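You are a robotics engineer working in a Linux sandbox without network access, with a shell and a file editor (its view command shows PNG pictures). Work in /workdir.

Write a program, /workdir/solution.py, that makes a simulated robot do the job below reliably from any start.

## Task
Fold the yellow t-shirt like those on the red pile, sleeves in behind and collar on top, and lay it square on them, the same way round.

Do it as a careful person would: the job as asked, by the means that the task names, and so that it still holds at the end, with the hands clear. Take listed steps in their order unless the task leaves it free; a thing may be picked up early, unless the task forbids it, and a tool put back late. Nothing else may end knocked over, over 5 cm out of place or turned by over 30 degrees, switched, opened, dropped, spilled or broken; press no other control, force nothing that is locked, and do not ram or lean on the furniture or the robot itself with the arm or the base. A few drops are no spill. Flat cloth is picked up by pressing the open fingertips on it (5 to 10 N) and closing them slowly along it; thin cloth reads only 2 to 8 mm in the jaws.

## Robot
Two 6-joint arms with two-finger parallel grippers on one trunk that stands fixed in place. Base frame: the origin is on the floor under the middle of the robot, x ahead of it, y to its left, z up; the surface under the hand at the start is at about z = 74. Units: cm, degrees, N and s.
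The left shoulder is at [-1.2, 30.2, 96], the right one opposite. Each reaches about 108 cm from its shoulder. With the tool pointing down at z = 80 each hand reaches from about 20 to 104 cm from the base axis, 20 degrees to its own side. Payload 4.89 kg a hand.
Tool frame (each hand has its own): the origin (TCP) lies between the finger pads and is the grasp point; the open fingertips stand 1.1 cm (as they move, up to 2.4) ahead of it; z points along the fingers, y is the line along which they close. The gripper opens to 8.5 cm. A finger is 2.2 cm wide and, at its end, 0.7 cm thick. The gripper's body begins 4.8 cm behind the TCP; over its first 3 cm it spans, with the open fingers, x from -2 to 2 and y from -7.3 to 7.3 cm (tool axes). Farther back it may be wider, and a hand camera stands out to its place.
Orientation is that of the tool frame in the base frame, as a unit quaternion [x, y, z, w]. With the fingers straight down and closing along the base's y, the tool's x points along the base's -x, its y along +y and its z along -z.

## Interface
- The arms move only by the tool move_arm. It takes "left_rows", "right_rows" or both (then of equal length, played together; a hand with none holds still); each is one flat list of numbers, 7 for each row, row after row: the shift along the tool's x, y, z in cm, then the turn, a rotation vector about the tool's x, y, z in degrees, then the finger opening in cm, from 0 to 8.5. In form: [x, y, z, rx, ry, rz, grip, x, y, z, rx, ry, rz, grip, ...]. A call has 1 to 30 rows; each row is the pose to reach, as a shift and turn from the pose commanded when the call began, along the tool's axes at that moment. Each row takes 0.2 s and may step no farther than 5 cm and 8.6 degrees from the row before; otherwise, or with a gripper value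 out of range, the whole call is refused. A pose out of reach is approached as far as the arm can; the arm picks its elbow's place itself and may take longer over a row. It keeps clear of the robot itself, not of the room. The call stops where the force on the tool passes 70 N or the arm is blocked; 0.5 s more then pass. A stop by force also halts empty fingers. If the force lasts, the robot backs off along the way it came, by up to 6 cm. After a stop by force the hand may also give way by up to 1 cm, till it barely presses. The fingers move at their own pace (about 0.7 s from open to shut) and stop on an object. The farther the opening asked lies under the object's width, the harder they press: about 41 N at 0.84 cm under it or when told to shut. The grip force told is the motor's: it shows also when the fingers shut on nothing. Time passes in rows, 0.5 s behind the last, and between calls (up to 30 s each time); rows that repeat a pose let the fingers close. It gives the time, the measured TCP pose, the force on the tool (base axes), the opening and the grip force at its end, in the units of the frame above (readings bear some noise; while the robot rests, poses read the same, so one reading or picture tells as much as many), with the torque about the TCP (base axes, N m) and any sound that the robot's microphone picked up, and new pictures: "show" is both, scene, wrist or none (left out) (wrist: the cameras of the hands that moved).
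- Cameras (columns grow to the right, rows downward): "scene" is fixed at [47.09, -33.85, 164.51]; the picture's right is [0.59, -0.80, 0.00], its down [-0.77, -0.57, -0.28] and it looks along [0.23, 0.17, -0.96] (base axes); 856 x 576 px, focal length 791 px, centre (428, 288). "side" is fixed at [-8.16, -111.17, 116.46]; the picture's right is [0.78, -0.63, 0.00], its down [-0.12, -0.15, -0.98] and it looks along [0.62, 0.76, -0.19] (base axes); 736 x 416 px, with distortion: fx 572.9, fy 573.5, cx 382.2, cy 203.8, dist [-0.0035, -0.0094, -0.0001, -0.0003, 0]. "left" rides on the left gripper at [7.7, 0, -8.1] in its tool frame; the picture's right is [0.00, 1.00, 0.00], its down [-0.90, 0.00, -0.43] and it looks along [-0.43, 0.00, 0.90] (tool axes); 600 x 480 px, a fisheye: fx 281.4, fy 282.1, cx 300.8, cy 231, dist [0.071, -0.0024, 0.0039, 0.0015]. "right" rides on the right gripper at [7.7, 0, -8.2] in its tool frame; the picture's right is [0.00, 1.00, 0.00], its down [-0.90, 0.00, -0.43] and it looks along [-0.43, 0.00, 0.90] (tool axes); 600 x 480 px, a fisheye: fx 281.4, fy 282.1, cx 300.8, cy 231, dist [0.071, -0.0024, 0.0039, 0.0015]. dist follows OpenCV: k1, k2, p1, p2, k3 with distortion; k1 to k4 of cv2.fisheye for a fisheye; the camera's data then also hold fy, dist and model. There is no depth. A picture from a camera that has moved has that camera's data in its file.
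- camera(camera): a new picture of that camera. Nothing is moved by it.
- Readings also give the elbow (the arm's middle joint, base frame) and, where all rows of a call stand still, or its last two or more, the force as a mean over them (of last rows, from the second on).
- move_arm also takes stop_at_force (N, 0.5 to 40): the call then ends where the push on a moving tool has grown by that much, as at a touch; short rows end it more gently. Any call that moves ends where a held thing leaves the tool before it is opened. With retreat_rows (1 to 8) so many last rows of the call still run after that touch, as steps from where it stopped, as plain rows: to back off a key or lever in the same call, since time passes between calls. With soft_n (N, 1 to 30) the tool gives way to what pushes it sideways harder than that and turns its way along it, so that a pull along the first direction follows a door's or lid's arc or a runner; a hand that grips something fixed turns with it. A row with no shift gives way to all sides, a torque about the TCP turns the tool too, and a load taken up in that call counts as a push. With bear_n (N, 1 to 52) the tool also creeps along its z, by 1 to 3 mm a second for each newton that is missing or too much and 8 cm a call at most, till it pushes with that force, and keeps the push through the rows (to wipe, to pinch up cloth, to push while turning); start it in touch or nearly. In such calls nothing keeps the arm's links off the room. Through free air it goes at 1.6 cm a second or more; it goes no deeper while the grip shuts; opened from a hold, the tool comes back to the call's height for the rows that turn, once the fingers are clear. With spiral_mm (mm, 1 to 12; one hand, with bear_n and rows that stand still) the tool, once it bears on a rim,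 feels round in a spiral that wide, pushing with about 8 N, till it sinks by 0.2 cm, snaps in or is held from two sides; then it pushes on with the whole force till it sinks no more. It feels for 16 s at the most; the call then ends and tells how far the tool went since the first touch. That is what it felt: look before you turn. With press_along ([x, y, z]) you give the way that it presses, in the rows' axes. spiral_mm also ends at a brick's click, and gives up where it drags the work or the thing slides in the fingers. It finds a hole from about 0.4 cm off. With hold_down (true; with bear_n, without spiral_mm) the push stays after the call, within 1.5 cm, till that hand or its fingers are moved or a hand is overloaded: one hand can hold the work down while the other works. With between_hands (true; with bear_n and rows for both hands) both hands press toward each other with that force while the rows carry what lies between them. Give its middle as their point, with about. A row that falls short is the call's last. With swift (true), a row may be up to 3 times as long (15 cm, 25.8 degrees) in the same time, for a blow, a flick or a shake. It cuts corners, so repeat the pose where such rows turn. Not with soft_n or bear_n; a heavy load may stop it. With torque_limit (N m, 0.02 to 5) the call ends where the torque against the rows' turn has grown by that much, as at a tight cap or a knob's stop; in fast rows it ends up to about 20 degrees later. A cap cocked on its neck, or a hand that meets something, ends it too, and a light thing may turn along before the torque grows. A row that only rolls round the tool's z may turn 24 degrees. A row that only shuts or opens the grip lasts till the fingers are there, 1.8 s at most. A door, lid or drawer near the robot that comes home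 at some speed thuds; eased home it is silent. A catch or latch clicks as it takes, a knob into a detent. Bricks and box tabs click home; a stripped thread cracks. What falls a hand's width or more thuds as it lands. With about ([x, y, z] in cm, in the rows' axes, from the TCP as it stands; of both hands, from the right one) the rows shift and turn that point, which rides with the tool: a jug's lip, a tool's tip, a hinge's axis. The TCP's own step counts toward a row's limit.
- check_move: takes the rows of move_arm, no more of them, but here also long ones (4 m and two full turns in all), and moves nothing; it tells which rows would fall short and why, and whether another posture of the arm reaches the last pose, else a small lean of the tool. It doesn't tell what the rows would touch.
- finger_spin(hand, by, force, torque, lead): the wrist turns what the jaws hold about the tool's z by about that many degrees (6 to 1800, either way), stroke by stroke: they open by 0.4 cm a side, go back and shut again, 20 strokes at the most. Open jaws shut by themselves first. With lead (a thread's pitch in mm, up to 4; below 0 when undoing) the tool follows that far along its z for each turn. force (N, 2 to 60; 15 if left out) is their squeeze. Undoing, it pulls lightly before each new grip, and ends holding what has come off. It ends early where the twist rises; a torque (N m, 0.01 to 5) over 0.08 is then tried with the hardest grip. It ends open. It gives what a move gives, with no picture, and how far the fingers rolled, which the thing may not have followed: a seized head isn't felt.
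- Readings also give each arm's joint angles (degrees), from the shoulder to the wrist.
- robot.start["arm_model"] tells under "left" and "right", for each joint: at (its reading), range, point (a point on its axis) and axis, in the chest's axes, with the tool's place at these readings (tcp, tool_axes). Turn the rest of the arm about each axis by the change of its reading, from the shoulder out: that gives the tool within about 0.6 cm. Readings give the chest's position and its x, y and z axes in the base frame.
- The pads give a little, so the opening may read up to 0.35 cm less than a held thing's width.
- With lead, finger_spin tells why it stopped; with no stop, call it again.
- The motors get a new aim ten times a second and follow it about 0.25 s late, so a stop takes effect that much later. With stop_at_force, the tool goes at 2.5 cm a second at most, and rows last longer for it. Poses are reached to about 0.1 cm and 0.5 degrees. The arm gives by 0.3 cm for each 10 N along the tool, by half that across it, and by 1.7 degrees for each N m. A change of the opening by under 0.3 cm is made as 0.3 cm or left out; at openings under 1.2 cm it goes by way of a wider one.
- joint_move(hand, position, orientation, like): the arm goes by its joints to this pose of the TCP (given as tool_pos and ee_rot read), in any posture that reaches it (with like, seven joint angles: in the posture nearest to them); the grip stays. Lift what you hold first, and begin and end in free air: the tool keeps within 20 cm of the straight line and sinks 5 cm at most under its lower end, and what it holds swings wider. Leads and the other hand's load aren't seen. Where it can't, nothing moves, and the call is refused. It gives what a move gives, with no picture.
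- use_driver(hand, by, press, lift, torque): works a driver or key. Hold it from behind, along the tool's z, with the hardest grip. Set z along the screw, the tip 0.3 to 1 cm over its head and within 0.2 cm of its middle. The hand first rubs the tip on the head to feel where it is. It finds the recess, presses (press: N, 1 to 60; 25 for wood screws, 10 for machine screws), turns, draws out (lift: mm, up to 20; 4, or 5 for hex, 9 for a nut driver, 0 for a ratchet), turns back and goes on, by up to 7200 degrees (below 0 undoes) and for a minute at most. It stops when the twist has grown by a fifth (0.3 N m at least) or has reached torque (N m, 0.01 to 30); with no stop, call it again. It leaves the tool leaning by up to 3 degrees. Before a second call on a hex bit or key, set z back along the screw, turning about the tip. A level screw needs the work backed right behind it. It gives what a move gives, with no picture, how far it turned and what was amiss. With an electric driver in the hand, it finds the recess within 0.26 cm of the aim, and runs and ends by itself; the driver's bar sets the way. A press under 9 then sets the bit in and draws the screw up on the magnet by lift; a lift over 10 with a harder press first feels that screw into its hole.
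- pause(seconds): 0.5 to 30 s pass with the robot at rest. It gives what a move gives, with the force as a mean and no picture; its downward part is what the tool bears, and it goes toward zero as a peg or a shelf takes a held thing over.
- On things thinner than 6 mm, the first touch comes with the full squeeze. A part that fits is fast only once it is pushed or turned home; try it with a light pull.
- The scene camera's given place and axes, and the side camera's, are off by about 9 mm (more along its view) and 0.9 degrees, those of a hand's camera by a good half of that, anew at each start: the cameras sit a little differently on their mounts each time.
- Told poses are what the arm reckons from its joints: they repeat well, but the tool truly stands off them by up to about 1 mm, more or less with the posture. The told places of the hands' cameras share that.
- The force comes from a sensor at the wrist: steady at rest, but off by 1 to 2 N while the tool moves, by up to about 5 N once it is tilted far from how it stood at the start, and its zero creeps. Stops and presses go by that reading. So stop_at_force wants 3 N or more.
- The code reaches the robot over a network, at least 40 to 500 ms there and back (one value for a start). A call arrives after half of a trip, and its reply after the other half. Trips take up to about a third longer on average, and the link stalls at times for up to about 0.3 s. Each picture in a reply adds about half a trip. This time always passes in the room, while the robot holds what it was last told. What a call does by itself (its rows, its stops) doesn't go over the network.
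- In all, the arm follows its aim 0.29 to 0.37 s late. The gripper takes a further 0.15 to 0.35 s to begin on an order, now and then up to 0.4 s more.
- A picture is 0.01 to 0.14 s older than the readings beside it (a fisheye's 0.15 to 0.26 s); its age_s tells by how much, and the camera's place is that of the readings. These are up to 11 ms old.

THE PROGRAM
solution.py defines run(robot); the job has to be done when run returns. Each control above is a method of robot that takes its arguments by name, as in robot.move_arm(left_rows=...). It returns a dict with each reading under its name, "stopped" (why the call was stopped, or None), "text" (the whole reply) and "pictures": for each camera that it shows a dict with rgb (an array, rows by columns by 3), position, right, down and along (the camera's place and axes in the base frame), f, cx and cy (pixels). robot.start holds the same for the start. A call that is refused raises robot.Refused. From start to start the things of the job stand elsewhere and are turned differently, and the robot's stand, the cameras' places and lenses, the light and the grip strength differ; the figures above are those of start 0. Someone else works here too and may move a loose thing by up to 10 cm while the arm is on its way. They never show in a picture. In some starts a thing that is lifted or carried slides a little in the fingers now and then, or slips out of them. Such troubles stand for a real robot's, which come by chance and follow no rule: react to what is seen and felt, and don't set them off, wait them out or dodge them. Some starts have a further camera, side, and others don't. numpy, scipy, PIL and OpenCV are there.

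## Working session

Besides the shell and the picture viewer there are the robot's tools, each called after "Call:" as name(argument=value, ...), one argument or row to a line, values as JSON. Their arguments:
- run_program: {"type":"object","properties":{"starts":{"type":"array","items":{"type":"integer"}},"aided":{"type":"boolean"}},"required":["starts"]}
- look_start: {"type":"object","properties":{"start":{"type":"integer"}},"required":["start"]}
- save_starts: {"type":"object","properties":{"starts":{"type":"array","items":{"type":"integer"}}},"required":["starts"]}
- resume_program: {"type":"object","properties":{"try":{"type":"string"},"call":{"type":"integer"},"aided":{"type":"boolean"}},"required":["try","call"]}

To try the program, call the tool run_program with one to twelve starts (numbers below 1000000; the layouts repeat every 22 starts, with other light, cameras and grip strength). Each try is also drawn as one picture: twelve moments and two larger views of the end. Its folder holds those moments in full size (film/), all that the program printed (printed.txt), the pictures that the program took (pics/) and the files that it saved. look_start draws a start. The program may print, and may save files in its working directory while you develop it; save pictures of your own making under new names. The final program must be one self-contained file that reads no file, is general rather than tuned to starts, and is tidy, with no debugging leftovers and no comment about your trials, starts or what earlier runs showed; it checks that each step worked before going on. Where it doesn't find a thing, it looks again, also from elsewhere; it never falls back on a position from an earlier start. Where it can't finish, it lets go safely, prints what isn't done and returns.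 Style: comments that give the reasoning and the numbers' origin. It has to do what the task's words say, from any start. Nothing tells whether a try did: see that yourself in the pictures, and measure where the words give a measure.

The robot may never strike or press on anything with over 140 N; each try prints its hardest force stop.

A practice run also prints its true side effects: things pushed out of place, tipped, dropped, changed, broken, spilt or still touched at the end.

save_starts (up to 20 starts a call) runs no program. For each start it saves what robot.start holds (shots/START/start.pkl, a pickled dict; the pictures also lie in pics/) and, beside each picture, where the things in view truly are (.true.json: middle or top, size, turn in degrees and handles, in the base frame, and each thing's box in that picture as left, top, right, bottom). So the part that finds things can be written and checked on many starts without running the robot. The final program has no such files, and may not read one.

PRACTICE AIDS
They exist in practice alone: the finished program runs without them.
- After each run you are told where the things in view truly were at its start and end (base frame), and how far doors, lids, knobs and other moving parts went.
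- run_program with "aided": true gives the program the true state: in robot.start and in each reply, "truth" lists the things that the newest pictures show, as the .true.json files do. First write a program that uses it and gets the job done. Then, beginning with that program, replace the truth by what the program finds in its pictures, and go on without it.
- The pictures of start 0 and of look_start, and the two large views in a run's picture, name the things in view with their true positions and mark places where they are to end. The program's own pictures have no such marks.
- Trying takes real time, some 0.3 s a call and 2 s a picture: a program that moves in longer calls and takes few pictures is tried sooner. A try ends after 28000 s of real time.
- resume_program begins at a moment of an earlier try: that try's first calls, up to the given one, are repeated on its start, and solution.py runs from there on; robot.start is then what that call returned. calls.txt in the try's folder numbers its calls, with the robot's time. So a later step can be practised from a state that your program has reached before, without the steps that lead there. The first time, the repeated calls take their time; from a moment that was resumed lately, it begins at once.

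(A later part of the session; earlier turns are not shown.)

View /workdir/v/a.png

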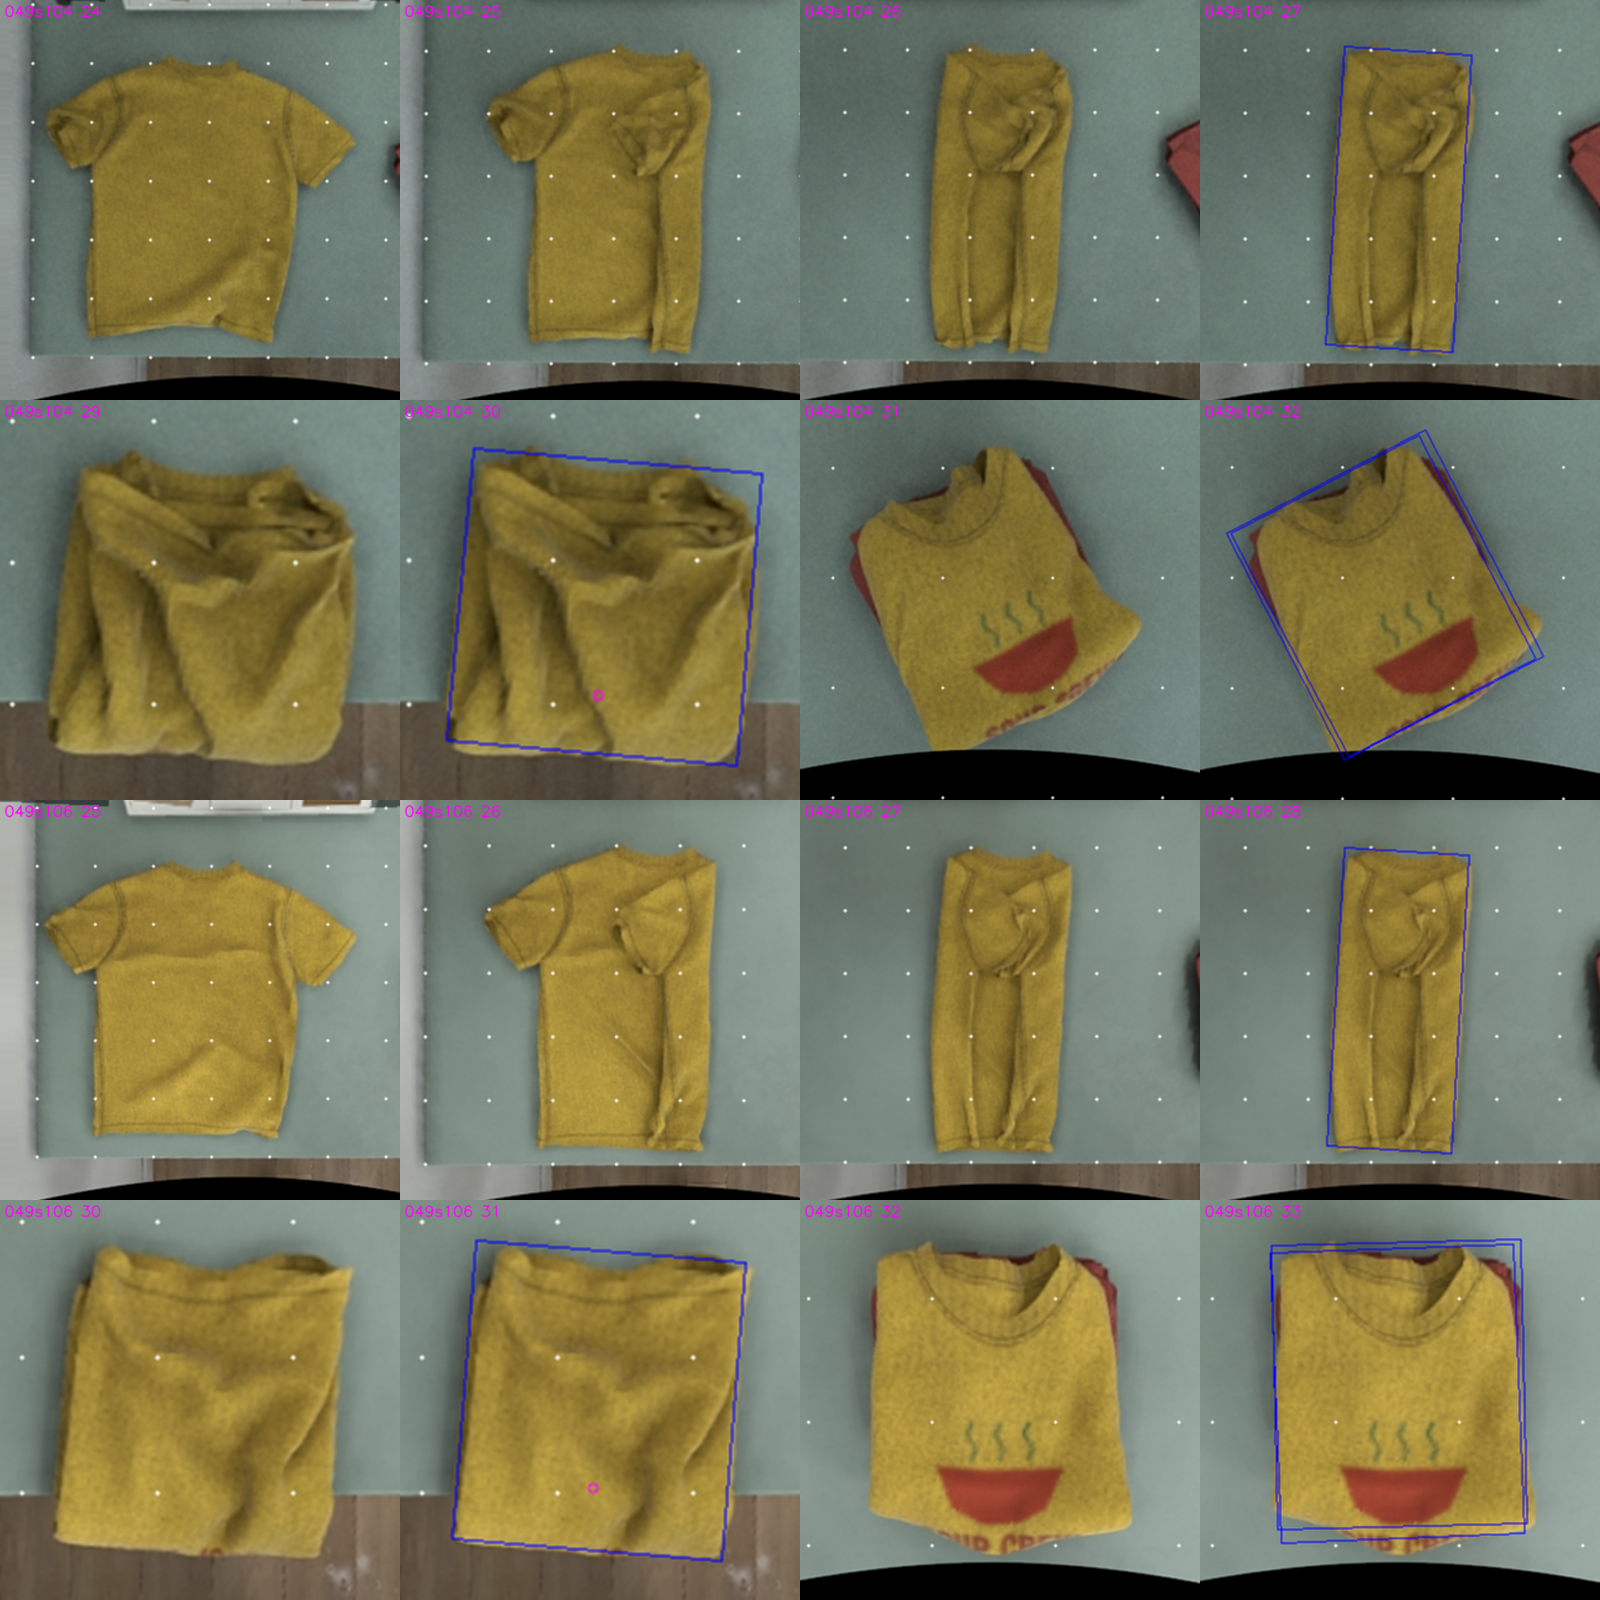

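```bash
cd /workdir && ls && wc -l src/* && cat mk.sh && cat src/a_base.py
```

```text
__pycache__
dev.py
devhooks.py
e.py
ed1.py
exp.py
exp_full.py
exp_survey.py
fake.py
flap.py
fv.py
hv.py
idn.py
kin.py
lg.sh
lib.py
mk.sh
mont.py
old
ov.py
pics
pv.py
runs
rv.py
shots
solution.py
src
start0
t1.py
t10.py
t11.py
t12.py
t13.py
t14.py
t15.py
t16.py
t17.py
t18.py
t19.py
t2.py
t3.py
t4.py
t5.py
t6.py
t7.py
t8.py
t9.py
tv.py
v
xlib.py
z2.py
zv.py
  414 src/a_base.py
  245 src/b_shapes.py
  260 src/d_hands.py
  214 src/e_spread.py
  220 src/f_fold.py
 1353 total
cat src/*.py devhooks.py ${1:-exp.py} > solution.py; python3 -m py_compile solution.py; date
import math

import cv2
import numpy as np
from scipy import ndimage
from scipy.spatial import cKDTree
from scipy.spatial.transform import Rotation

UP = np.array([0.0, 0.0, 1.0])
OPEN = 8.5          # the gripper's widest opening
TIP = 2.4           # shut fingertips stand this far ahead of the TCP
FINGER = 1.1        # half a finger's width
ROW_S = 0.2         # a row's duration


class Trouble(Exception):
    """A step did not work, but may be tried again."""


class Spoilt(Trouble):
    """The shirt isn't as the next step needs it, and has to be spread out anew."""


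class Lost(Trouble):
    """There is no way to go on."""


def unit(x):
    x = np.asarray(x, float)
    return x / max(np.linalg.norm(x), 1e-9)


def norm(x):
    return float(np.linalg.norm(x))


def heading(degrees):
    a = math.radians(degrees)
    return np.array([math.cos(a), math.sin(a)])


def angle_of(d):
    return math.degrees(math.atan2(d[1], d[0]))


def left_of(d):
    return np.array([-d[1], d[0]])


def at(xy, z):
    return np.array([xy[0], xy[1], z], float)


def sides_of(axis):
    """The matrix that takes a point to (right of the axis, along it)."""
    return np.column_stack([-left_of(axis), axis])


def leaning(tilt, toward):
    """The fingers' direction when they lean from straight down toward a heading."""
    t = math.radians(tilt)
    return at(unit(toward[:2]) * math.sin(t), -math.cos(t))


def through(*steps):
    """Steps, each a pose for every hand, regrouped as a path for every hand."""
    return {hand: [step[hand] for step in steps] for hand in steps[0]}


# ---------------------------------------------------------------- arms

class Arm:
    """One arm's geometry, in the working frame.

    A pose is 7 numbers: the TCP, the fingers' direction, and the roll of the
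    last joint. Interpolating these never winds that joint past its stop.
    """

    ROLL_LIMIT = 168.0   # the joint stops at 175

    def __init__(self, name, model, chest, chest_axes):
        self.name = name
        point = np.array(model["point"]) @ chest_axes + chest
        axis = np.array(model["axis"]) @ chest_axes
        tcp = np.array(model["tcp"]) @ chest_axes + chest
        side = unit(axis[1])

        def in_plane(d):
            return norm(d - side * (d @ side))

        self.foot = self.base = point[0]
        self.upper = in_plane(point[3] - point[1])
        self.fore = in_plane(point[4] - point[3])
        self.hand = abs((point[5] - tcp) @ unit(axis[6]))
        wrist = tcp + unit(point[6] - tcp) * self.hand
        self.link = in_plane(wrist - point[4])
        self.offset = float((wrist - point[0]) @ side)

    def chain(self, p, fingers):
        """The last link's direction, the forearm's end, and its distance from the shoulder."""
        wrist = p - fingers * self.hand
        d = wrist - self.base
        r = max(norm(d[:2]), abs(self.offset) + 1)
        ahead = heading(angle_of(d) - math.degrees(math.asin(self.offset / r)))
        side = at(left_of(ahead), 0)
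        link = unit(np.cross(fingers, side))
        end = wrist - link * self.link - side * self.offset
        return link, end, norm(end - self.base)

    def spare(self, p, fingers):
        """How much farther the arm could stretch."""
        return self.upper + self.fore - self.chain(p, fingers)[2]

    def axes(self, pose):
        z = unit(pose[3:6])
        link = self.chain(pose[:3], z)[0]
        r = math.radians(pose[6])
        x = -(link * math.cos(r) + np.cross(link, z) * math.sin(r))
        return np.column_stack([x, np.cross(z, x), z])

    def roll(self, p, fingers, front):
        """The roll that turns the hand's front (the side away from its camera) toward `front`."""
        link = self.chain(p, fingers)[0]
        return math.degrees(math.atan2(front @ np.cross(link, fingers), front @ link))

    def pose(self, p, fingers=-UP, front=None, near=None):
        """With `near`, the fingers may swap places: the roll nearest to it is taken."""
        p, fingers = np.asarray(p, float), unit(fingers)
        roll = 0.0 if front is None else self.roll(p, fingers, np.resize(np.r_[front, 0.0], 3))
        if near is not None:
            roll += 180 * round((near - roll) / 180)
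            if abs(roll) > self.ROLL_LIMIT:
                roll -= math.copysign(180, roll)
        return np.r_[p, fingers, np.clip(roll, -self.ROLL_LIMIT, self.ROLL_LIMIT)]

    def within_reach(self, pose):
        """The pose, leaned about its fingertips as far as the arm needs to reach it."""
        tips, fingers = pose[:3] + TIP * unit(pose[3:6]), unit(pose[3:6])
        away = at(unit((tips - self.base)[:2]), 0)
        for _ in range(40):
            if self.spare(tips - TIP * fingers, fingers) > 1.0:
                break
            fingers = unit(fingers + 0.015 * away)
        return np.r_[tips - TIP * fingers, fingers, pose[6]]


class Rig:
    """The robot, seen from a working frame that is later laid on the table's corner."""

    def __init__(self, robot):
        self.robot = robot
        self.now = robot.start
        chest, axes = np.array(self.now["chest position"]), np.array(self.now["chest axes"])
        self.arms = {h: Arm(h, robot.start["arm_model"][h], chest, axes) for h in ("left", "right")}
        self.left, self.right = self.arms["left"], self.arms["right"]
        self.grip = {h: OPEN if self.width(h) > 1.5 else 0.0 for h in self.arms}
        self.camera_shift = {h: np.zeros(3) for h in self.arms}   # in the tool's axes
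        self.set_frame(np.zeros(3), np.eye(3))

    def set_frame(self, origin, axes):
        self.origin, self.frame = origin, axes
        for arm in self.arms.values():
            arm.base = (arm.foot - origin) @ axes

    def time(self):
        return self.now["time_s"]

    def width(self, hand):
        return self.now[hand + "_grip_width"]

    def tcp(self, hand):
        return (np.array(self.now[hand + "_tool_pos"]) - self.origin) @ self.frame

    def axes(self, hand):
        return self.frame.T @ Rotation.from_quat(self.now[hand + "_ee_rot"]).as_matrix()

    def pose(self, hand):
        p, axes = self.tcp(hand), self.axes(hand)
        return np.r_[p, axes[:, 2], self.arms[hand].roll(p, axes[:, 2], -axes[:, 0])]

    def picture(self, hand):
        reply = self.now
        if hand not in (reply.get("pictures") or {}):
            reply = self.robot.camera(camera=hand)
        picture = Picture(reply["pictures"][hand], self.origin, self.frame)
        picture.place += self.axes(hand) @ self.camera_shift[hand]
        return picture

    def plan(self):
        return Plan(self)


class Plan:
    """A sequence of moves, sent in as few calls as possible."""

    def __init__(self, rig):
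        self.rig = rig
        self.state = {h: np.r_[rig.pose(h), rig.grip[h]] for h in rig.arms}
        self.legs = []
        self.used = set()

    def pose(self, hand):
        return self.state[hand][:7].copy()

    def go(self, left=None, right=None, speed=22.0, ease=1, grip=None):
        """Pass through the poses, both hands in step.

        `ease` averages the path over so many rows. That rounds its corners, and
        over 6 rows (a hanging shirt's period of 1.3 s) it leaves no swing.
        """
        ways = {h: np.atleast_2d(w) for h, w in (("left", left), ("right", right)) if w is not None}
        self.used |= set(ways)
        rows = {h: [s[:7]] for h, s in self.state.items()}
        for i in range(max(len(w) for w in ways.values())):
            goals = {h: ways[h][min(i, len(ways[h]) - 1)] if h in ways else rows[h][-1] for h in rows}
            count = max(self._count(h, rows[h][-1], goals[h], speed) for h in ways)
            for h in rows:
                rows[h] += list(np.linspace(rows[h][-1], goals[h], count + 1)[1:])
        leg = {}
        for h in rows:
            path = np.array([rows[h][0]] * (ease - 1) + rows[h][1:] + [rows[h][-1]] * (ease - 1))
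            path = [path[i:i + ease].mean(0) for i in range(len(path) - ease + 1)]
            if h in ways:
                path = [self.rig.arms[h].within_reach(pose) for pose in path]
            opening = grip if grip is not None and h in ways else self.state[h][7]
            leg[h] = np.c_[path, np.full(len(path), opening)]
        return self._add(leg)

    def _count(self, hand, a, b, speed):
        """Rows needed to keep under the speed and under a row's limit of 5 cm and 8.6 degrees."""
        arm = self.rig.arms[hand]
        turns = Rotation.from_matrix([arm.axes(x) for x in np.linspace(a, b, 9)])
        turn = 8 * np.degrees((turns[:-1].inv() * turns[1:]).magnitude()).max()
        return max(1, math.ceil(norm(b[:3] - a[:3]) / min(speed * ROW_S, 4.7)), math.ceil(turn / 7.8))

    def grip(self, **openings):
        """A row that only works the fingers lasts until they are there."""
        self.used |= set(openings)
        return self._add({h: np.r_[s[:7], openings.get(h, s[7])][None] for h, s in self.state.items()})

    def wait(self, rows):
        return self._add({h: np.tile(s, (rows, 1)) for h, s in self.state.items()})

    def _add(self, leg):
        self.legs.append(leg)
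        self.state = {h: leg[h][-1] for h in leg}
        return self

    def run(self, look=False, **options):
        """Returns why the robot stopped early, or None."""
        calls = []
        for leg in self.legs:
            for i in range(0, len(leg["left"]), 30):
                part = {h: leg[h][i:i + 30] for h in leg}
                if calls and len(calls[-1]["left"]) + len(part["left"]) <= 30:
                    calls[-1] = {h: np.vstack([calls[-1][h], part[h]]) for h in part}
                else:
                    calls.append(part)
        rig = self.rig
        for call in calls:
            arguments = dict(options, **{h + "_rows": self._rows(h, call[h]) for h in self.used})
            if look and call is calls[-1]:
                arguments["show"] = "wrist"
            rig.now = rig.robot.move_arm(**arguments)
            for h in self.used:
                rig.grip[h] = float(call[h][0 if rig.now["stopped"] else -1, 7])
            if rig.now["stopped"]:
                return rig.now["stopped"]
        return None

    def _rows(self, hand, path):
        """Rows from the measured pose; a step over the limit is cut short and made up by the next."""
        p, axes = self.rig.tcp(hand), self.rig.axes(hand)
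        shift, turn, rows = np.zeros(3), Rotation.identity(), []
        for pose in path:
            step = (pose[:3] - p) @ axes - shift
            shift = shift + step * min(1.0, 4.95 / max(norm(step), 1e-9))
            goal = Rotation.from_matrix(axes.T @ self.rig.arms[hand].axes(pose))
            step = (turn.inv() * goal).as_rotvec(degrees=True)
            turn = turn * Rotation.from_rotvec(step * min(1.0, 8.3 / max(norm(step), 1e-9)), degrees=True)
            rows += [*shift, *turn.as_rotvec(degrees=True), pose[7]]
        return [round(float(x), 3) for x in rows]


# ---------------------------------------------------------------- pictures

class Picture:
    """A hand camera's picture, with the camera's place in the working frame."""

    def __init__(self, data, origin, frame):
        self.rgb = np.ascontiguousarray(data["rgb"], np.uint8)
        self.place = (np.array(data["position"]) - origin) @ frame
        self.axes = frame.T @ np.column_stack([data["right"], data["down"], data["along"]])
        self.focal = np.array([data["f"], data.get("fy", data["f"])])
        self.centre = np.array([data["cx"], data["cy"]])
        self.theta = np.linspace(0, 1.5, 301)
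        self.radius = self.theta * np.polyval([*np.array(data["dist"])[::-1], 1], self.theta ** 2)

    def pixels(self, points):
        d = (points - self.place) @ self.axes
        r = np.hypot(d[..., 0], d[..., 1]) + 1e-9
        scale = np.interp(np.arctan2(r, d[..., 2]), self.theta, self.radius) / r
        return d[..., :2] * scale[..., None] * self.focal + self.centre

    def rays(self, pixels):
        d = (np.asarray(pixels, float) - self.centre) / self.focal
        r = np.hypot(d[..., 0], d[..., 1]) + 1e-9
        theta = np.interp(r, self.radius, self.theta)
        return np.concatenate([d * (np.sin(theta) / r)[..., None], np.cos(theta)[..., None]], -1) @ self.axes.T

    def clear(self):
        """Pixels inside the lens's circle that the open fingers don't cover."""
        rows, cols = np.indices(self.rgb.shape[:2])
        x, y = (cols - self.centre[0]) / self.focal[0], (rows - self.centre[1]) / self.focal[1]
        # The open fingertips show 0.2 to 0.3 rad under the centre and 0.37 rad to each side.
        return (np.hypot(x, y) < 1.15) & ((y < 0.16) | ((abs(x) < 0.3) & (y < 0.55)))


def disc(radius):
    size = 2 * int(round(radius)) + 1
    return cv2.getStructuringElement(cv2.MORPH_ELLIPSE, (size, size))


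def opened(mask, radius):
    return cv2.morphologyEx(mask.astype(np.uint8), cv2.MORPH_OPEN, disc(radius)) > 0


def closed(mask, radius):
    return cv2.morphologyEx(mask.astype(np.uint8), cv2.MORPH_CLOSE, disc(radius)) > 0


def largest(mask):
    labels, count = ndimage.label(mask)
    if count == 0:
        return mask
    return labels == 1 + np.argmax(np.bincount(labels.ravel())[1:])


class TopView:
    """A picture redrawn as seen from straight above, true to scale at one height.

    Colours are told by log(red/green) and log(blue/green), less the table's,
    which takes out shade and the camera's cast. The shirt then reads
    (0.3, -0.8), the pile (0.8, 0), wood (0.3, -0.2) and the wall (0.1, 0.05).
    """

    STEP = 0.25   # between an outline's points

    def __init__(self, picture, low, high, z=0.0, scale=5.0):
        self.low, self.scale = np.array(low, float), scale
        cols, rows = np.ceil((np.array(high) - self.low) * scale).astype(int)
        self.grid = self.points(np.stack(np.meshgrid(np.arange(cols), np.arange(rows)), -1))
        source = picture.pixels(np.dstack([self.grid, np.full((rows, cols), z)])).astype(np.float32)
        self.rgb = cv2.remap(picture.rgb, source, None, cv2.INTER_CUBIC)
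        self.seen = cv2.remap(picture.clear().astype(np.uint8), source, None, cv2.INTER_NEAREST) > 0
        r, g, b = cv2.split(np.log(cv2.GaussianBlur(self.rgb.astype(np.float32), (0, 0), 0.8) + 2))
        self.redness, self.blueness = r - g, b - g
        coloured = opened(self.seen & ((self.redness > 0.5) | (self.blueness < -0.65)), scale / 2)
        table = self.seen & (self.redness < 0.1) & (self.blueness > -0.35)
        table &= self.depth(~coloured) < 10
        if table.any():
            self.redness -= np.median(self.redness[table])
            self.blueness -= np.median(self.blueness[table])

    def points(self, cells):
        return self.low + np.asarray(cells, float) / self.scale

    def cells(self, points):
        return (np.asarray(points, float) - self.low) * self.scale

    def sample(self, image, points):
        cells = self.cells(points)
        return ndimage.map_coordinates(np.asarray(image, np.float32), [cells[..., 1], cells[..., 0]], order=1)

    def depth(self, mask):
        """How far each cell lies inside a patch."""
        return ndimage.distance_transform_edt(mask) / self.scale

    def peak(self, image):
        return self.grid.reshape(-1, 2)[np.argmax(image)]

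    def area(self, mask):
        return mask.sum() / self.scale ** 2

    def outline(self, mask):
        """A patch's outline as evenly spaced, lightly smoothed points, anticlockwise."""
        if self.area(mask) < 8:
            raise Trouble("the cloth isn't in the picture")
        contour = max(cv2.findContours(mask.astype(np.uint8), cv2.RETR_EXTERNAL, cv2.CHAIN_APPROX_NONE)[0], key=len)
        ring = self.points(contour[::1 if cv2.contourArea(contour, True) > 0 else -1, 0])
        return spaced(ndimage.gaussian_filter1d(ring, 1.0, axis=0, mode="wrap"), self.STEP)

    def yellow(self):
        return self.seen & (self.blueness < -0.42) & (self.redness < 0.62)

    def red(self):
        return self.seen & (self.redness > 0.45) & (self.blueness > -0.3)

    def light(self):
        """The logarithm of brightness, in which seams and creases show alike in sun and shade."""
        return np.log(self.rgb[..., :2].astype(np.float32).sum(2) + 4)

    def bare(self):
        """The table's own colour; the hands are as grey, but far darker."""
        grey = self.seen & (abs(self.redness) < 0.12) & (abs(self.blueness) < 0.2)
        return grey & (self.rgb[..., 1] > 0.55 * np.median(self.rgb[grey, 1])) if grey.any() else grey

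    def shirt(self):
        """The shirt, with its print."""
        return ndimage.binary_fill_holes(largest(opened(self.yellow(), 1)))

    def pile(self):
        """The largest patch of plain red; a checked pattern doesn't outlast the opening."""
        return largest(opened(self.red(), 1.5 * self.scale))
```

```bash
cd /workdir && cat src/b_shapes.py
```

```text
# ---------------------------------------------------------------- shapes

def find_table(picture, height):
    """The table's corner next to the shirt, and the direction along its near edge (base frame).

    The top is greener than the floor and the wall; both edges are found as
    the straight lines over which that steps up most.
    """
    view = TopView(picture, picture.place[:2] - 90, picture.place[:2] + 90, height, 2.0)
    shirt, pile = view.shirt(), view.pile()
    if view.area(shirt) < 60 or view.area(pile) < 100:
        return None
    middle = view.grid[shirt].mean(0)
    plain = view.seen & ~ndimage.binary_dilation(shirt | pile, iterations=3)
    green = np.clip(-0.75 * view.redness - 0.25 * view.blueness, -0.12, 0.02)
    offsets = np.arange(-55, 0, 0.5)

    def edge(inward, span):
        points = middle + offsets[:, None, None] * inward + span[None, :, None] * left_of(inward)
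        values, valid = view.sample(green, points), view.sample(plain, points) > 0.99
        steps = np.where(valid[6:] & valid[:-6], values[6:] - values[:-6], 0).mean(1)
        steps = ndimage.gaussian_filter1d(steps, 2)
        return steps.max(), offsets[3 + steps.argmax()]

    ahead = angle_of(middle)
    _, angle = max((edge(heading(a), np.arange(-70, 15))[0], a) for a in ahead + np.arange(-60, 30, 1.0))
    inward = heading(angle)
    along = -left_of(inward)
    near_step, near = edge(inward, np.arange(-40, 15))
    end_step, end = edge(along, np.arange(near + 3, near + 45))
    if min(near_step, end_step) < 0.012:
        return None
    return middle + near * inward + end * along, along


def near_edge(view, x):
    """The table's near edge beside x, where the working frame only has it to about 1 cm."""
    green = np.clip(-0.75 * view.redness - 0.25 * view.blueness, -0.12, 0.02)
    plain = view.seen & ~ndimage.binary_dilation(view.shirt(), iterations=int(view.scale))
    ys = np.arange(-3, 3, 0.1)
    points = np.dstack(np.meshgrid(x + np.arange(-20, 20.0), ys))
    values, valid = view.sample(green, points), view.sample(plain, points) > 0.99
    steps = np.where(valid[10:] & valid[:-10], values[10:] - values[:-10], 0).mean(1)
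    return ys[5 + ndimage.gaussian_filter1d(steps, 3).argmax()]


def spaced(polygon, step):
    """Evenly spaced points round a closed polygon."""
    ring = np.vstack([polygon, polygon[:1]])
    run = np.r_[0, np.cumsum(np.linalg.norm(np.diff(ring, axis=0), axis=1))]
    return np.column_stack([np.interp(np.arange(0, run[-1], step), run, ring[:, k]) for k in (0, 1)])


class Tip:
    """A corner of an outline: its place, the way it points, and how far it turns (degrees)."""

    def __init__(self, place, out, turn):
        self.place, self.out, self.turn = place, out, turn
        self.depth = 0.0   # how far under the hands it hung, where that is known


def find_tips(ring, least=35):
    """Corners, judged over 3 cm of the outline to each side."""
    count = int(3.0 / TopView.STEP)
    before, after = ring - np.roll(ring, count, 0), np.roll(ring, -count, 0) - ring
    turn = np.degrees(np.arctan2(before[:, 0] * after[:, 1] - before[:, 1] * after[:, 0], (before * after).sum(1)))
    peaks = (turn == ndimage.maximum_filter1d(turn, 2 * count + 1, mode="wrap")) & (turn > least)
    return [Tip(ring[i], unit(unit(before[i]) - unit(after[i])), turn[i]) for i in np.flatnonzero(peaks)]


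def triangulate(first, second, point):
    """Where a tip truly is that the first picture shows over a point of the table: where both agree."""
    patch = np.dstack([*np.meshgrid(*[np.linspace(-0.7, 0.7, 15)] * 2), np.zeros((15, 15))])
    logs = [np.log(cv2.GaussianBlur(p.rgb.astype(np.float32), (0, 0), 1.0) + 2) for p in (first, second)]
    bluenesses = [image[..., 2] - image[..., 1] for image in logs]

    def mismatch(place):
        a, b = (cv2.remap(image, p.pixels(place + patch).astype(np.float32), None, cv2.INTER_LINEAR)
                for image, p in zip(bluenesses, (first, second)))
        return (a - b).var()

    ray = (first.place - at(point, 0)) / first.place[2]
    return min((at(point, 0) + z * ray for z in np.arange(-1.0, 9.0, 0.1)), key=mismatch)


class Layout:
    """The shirt's pattern fitted to its outline, lying open with the collar away from the robot.

    Its own coordinates are x to the right of the middle line and y up from the
    hem. Only the named sides (-1 left, 1 right) are fitted; the other is folded in.
    """

    # Half of the outline, from the middle of the hem round to the neck, measured on the flat shirt.
    HALF = np.array([(0, 0), (16, 0), (17.3, 28.5), (19.8, 28.5), (25.6, 35.7), (14.8, 43.5), (6.4, 46), (5.3, 47.2), (0, 45.8)])
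    HEM, ARMPIT, CUFF, COLLAR = HALF[[1, 2, 4, 7]]
    INSIDE = np.array([-1.2, 1.7])   # from the hem corner to where both fingers have cloth under them

    def __init__(self, view, sides=(-1, 1)):
        mask = view.shirt()
        ring = view.outline(mask)
        pattern = spaced(np.vstack([self.HALF, self.HALF[-2:0:-1] * (-1, 1)]), 0.5)
        pattern = pattern[np.any([side * pattern[:, 0] > -self.COLLAR[0] for side in sides], axis=0)]
        body = abs(pattern[:, 0]) <= self.ARMPIT[0]
        # Sleeves lie as they fall, while the collar has to end in the middle.
        trust = np.where(body, np.where(pattern[:, 1] > self.HALF[-1, 1] - 0.5, 5.0, 1.0), 0.1)
        tree = cKDTree(ring)
        self.axis, self.origin = heading(90), ring.mean(0) - pattern.mean(0)
        for reach in np.geomspace(8, 1, 60):
            gaps, nearest = tree.query(self.place(pattern))
            weights = trust / (1 + (gaps / reach) ** 2)   # a rumpled stretch shouldn't pull the fit
            a, b = (np.average(p, 0, weights) for p in (pattern, ring[nearest]))
            m = (pattern - a).T @ ((ring[nearest] - b) * weights[:, None])
            self.axis = left_of(unit([m[0, 0] + m[1, 1], m[0, 1] - m[1, 0]]))
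            self.origin = b - sides_of(self.axis) @ a
        self.ring = (ring - self.origin) @ sides_of(self.axis)
        self.area = view.area(mask)
        top = pattern[:, 1] > self.HALF[5, 1]
        self.top_misfit = np.percentile(gaps[top], 92)
        self.misfits = {side: np.percentile(gaps[body & ~top & (side * pattern[:, 0] > 0)], 92) for side in sides}
        self.sleeves = {side: self.edge(side, self.CUFF[1], 8) for side in sides}
        # The print, which is on the front, covers about 40 cm2.
        self.face_up = view.area(mask & ~view.yellow()) > 10

    def fits(self, side, allowance):
        """Whether a side's body follows the pattern so closely, with its sleeve out."""
        return self.misfits[side] < allowance and self.sleeves[side] > 20

    def place(self, points):
        return self.origin + np.asarray(points) @ sides_of(self.axis).T

    def edge(self, side, y, span=1.5):
        """How far the outline reaches to one side, about the height y."""
        return (side * self.ring[abs(self.ring[:, 1] - y) < span, 0]).max(initial=0.0)

    def holds(self, side):
        """Where to pinch a side: just inside its hem corner and its cuff's outer corner."""
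        low, high = (self.ring[(self.ring[:, 1] > self.ARMPIT[1] / 2) == upper] for upper in (False, True))
        hem = low[np.argmax(low @ (side, -1))] + self.INSIDE * (side, 1)
        cuff = high[np.argmax(high @ (side, 0.15))] + (-1.4 * side, -0.2)
        return {"left": hem, "right": cuff}


class Box:
    """A rectangle fitted to an outline's four sides; `axis` points along its length, to the collar."""

    def __init__(self, ring, axis):
        for _ in range(3):
            local = ring @ sides_of(axis)
            low, high = np.percentile(local, [3, 97], axis=0)
            local -= (low + high) / 2
            # Corners are rounded, so each side is judged by its middle 70 %.
            inner = abs(local) < 0.35 * (high - low)
            flanks = [np.polyfit(*local[(side * local[:, 0] > 0) & inner[:, 1]].T[::-1], 1) for side in (-1, 1)]
            # The fold's edge is nearly straight; the collar's end is taken at the collar's points.
            ends = np.median(local[(local[:, 1] < 0) & inner[:, 0], 1]), np.percentile(local[inner[:, 0], 1], 95)
            self.centre = sides_of(axis) @ ((low + high) / 2 + ((flanks[0][1] + flanks[1][1]) / 2, sum(ends) / 2))
            self.width, self.length = flanks[1][1] - flanks[0][1], ends[1] - ends[0]
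            axis = unit(sides_of(axis) @ ((flanks[0][0] + flanks[1][0]) / 2, 1))
        self.axis, self.ring = axis, ring

    def point(self, across, along):
        """A place in the box, given in halves of its width and length."""
        return self.centre + sides_of(self.axis) @ (across * self.width / 2, along * self.length / 2)

    def corners(self):
        return np.array([self.point(*c) for c in ((-1, -1), (1, -1), (1, 1), (-1, 1))])

    def beyond(self, points):
        """How far points lie outside the box (below 0: inside)."""
        return (abs((points - self.centre) @ sides_of(self.axis)) - (self.width / 2, self.length / 2)).max(-1)

    def follow(self, view):
        """Shift and turn the box to where it holds most red and least bare table; hidden parts don't count."""
        evidence = view.red().astype(np.float32) - view.bare()
        cells = np.arange(-17 * view.scale, 17 * view.scale + 1) / view.scale
        around, axis = self.centre + np.dstack(np.meshgrid(cells, cells)), self.axis
        fits = []
        for turn in sorted(range(-30, 31, 3), key=abs):
            self.axis = heading(angle_of(axis) + turn)
            score = cv2.filter2D(evidence, -1, (self.beyond(around) < 0).astype(np.float32), borderType=cv2.BORDER_CONSTANT)
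            if turn == 0:
                # A move must win by a strip 1.2 cm wide, which is more than this oblique view errs by.
                fits.append((view.sample(score, self.centre[None])[0] + 1.2 * self.length * view.scale ** 2, self.centre, axis))
            fits.append((score.max(), view.peak(score), self.axis))
        log("follow", np.array([fits[0][0], max(f[0] for f in fits[1:])]) / view.scale ** 2, max(fits[1:], key=lambda fit: fit[0])[1] - self.centre)  # DEV
        _, self.centre, self.axis = max(fits, key=lambda fit: fit[0])


def collar_end(view, mask):
    """The direction from a folded shirt's middle to its collar, whose seams show as fine dark lines."""
    centre, _, turn = cv2.minAreaRect(view.outline(mask).astype(np.float32))
    light = np.log(cv2.GaussianBlur(view.rgb[..., 0].astype(np.float32), (0, 0), 0.12 * view.scale) + 2)
    seams = cv2.morphologyEx(light, cv2.MORPH_BLACKHAT, disc(0.7 * view.scale))
    inner = view.depth(mask) > 1.6

    def score(way):
        patch = inner & (np.linalg.norm(view.grid - centre - 9 * way, axis=2) < 6)
        return np.mean(seams[patch] ** 2) if patch.any() else 0.0

    return max((heading(turn + a) for a in (0, 90, 180, 270)), key=score)


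def collar_offset(view, mask, box):
    """How far the collar lies beside a folded shirt's middle: its seam is an arc of 5 to 7 cm radius."""
    seams = cv2.morphologyEx(cv2.GaussianBlur(view.light(), (0, 0), 0.1 * view.scale), cv2.MORPH_BLACKHAT, disc(0.5 * view.scale))
    # Capped and rooted, a seam that is seen all along outscores one deep crease.
    seams = np.sqrt(ndimage.gaussian_filter(np.minimum(seams, 0.25) * (view.depth(mask) > 0.5), 0.2 * view.scale))
    angles = np.radians(np.arange(-60, 61, 5))
    arc = np.c_[np.sin(angles), 1 - np.cos(angles)]
    xs, ys, radii = np.meshgrid(np.arange(-6, 6.1, 0.25), np.arange(-7.5, -3.9, 0.25), (5, 6, 7))
    arcs = np.stack([xs, ys], -1)[..., None, :] + radii[..., None, None] * arc
    return xs.ravel()[view.sample(seams, box.point(0, 1) + arcs @ sides_of(box.axis).T).mean(-1).argmax()]


def faults(view, pile, allowance):
    """What keeps the shirt on the pile from being neat, given the allowance in size and place."""
    # Closing by 1 cm takes in the print's letters, which reach the fold's edge.
    mask = ndimage.binary_fill_holes(closed(view.shirt(), view.scale))
    shirt = Box(view.outline(mask), pile.axis)
    edges = np.array([pile.beyond(shirt.point(*side)) for side in ((-1, 0), (1, 0), (0, -1), (0, 1))])
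    whole = view.outline(largest(mask | opened(view.red(), 0.3 * view.scale)))
    tint = view.redness - np.median(view.redness[mask])
    # Away from the print, the rim and the collar, brightness changes by 30 % a cm only at a crease.
    plain = (view.depth(view.yellow() & (abs(tint) < 0.12)) > 0.7) & (view.depth(mask) > 1.5)
    plain &= np.linalg.norm(view.grid - shirt.point(0, 1), axis=2) > 7.5
    creases = plain & (ndimage.gaussian_gradient_magnitude(view.light(), 0.25 * view.scale) * view.scale > 0.3)
    measures = {
        "its size": (max(abs(shirt.width - pile.width), abs(shirt.length - pile.length)), allowance),
        "its edges": (abs(edges).max(), allowance),
        # Corners reach farther than sides; the red is looked at too, in case the pile has moved.
        "its place": (max(pile.beyond(shirt.ring).max(), shirt.beyond(whole).max()), allowance + 0.5),
        "a part that sticks out": (shirt.beyond(shirt.ring).max(), 0.6 * allowance + 0.15),
        # The shoulders' slope alone takes 2.5 cm off the far corners.
        "its corners": (cKDTree(shirt.ring).query(shirt.corners())[0].max(), allowance + 1.3),
        "creases": (view.area(creases), 5 * allowance),
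        # Of the print's 40 cm2, up to 15 go round the fold.
        "a hidden front": (40 - view.area(mask & (tint > 0.3)), 19),
        "its collar": (abs(collar_offset(view, mask, shirt)), allowance + 0.6),
    }
    show(view, [], [pile.corners(), shirt.corners()])  # DEV
    log("final", edges, shirt.width - pile.width, shirt.length - pile.length, angle_of(shirt.axis) - angle_of(pile.axis), collar_offset(view, mask, shirt))  # DEV
    print("final", edges, round(shirt.width - pile.width, 1), round(shirt.length - pile.length, 1), {k: round(float(v[0]), 1) for k, v in measures.items()})  # DEV
    return [name for name, (value, limit) in measures.items() if value > limit]
```

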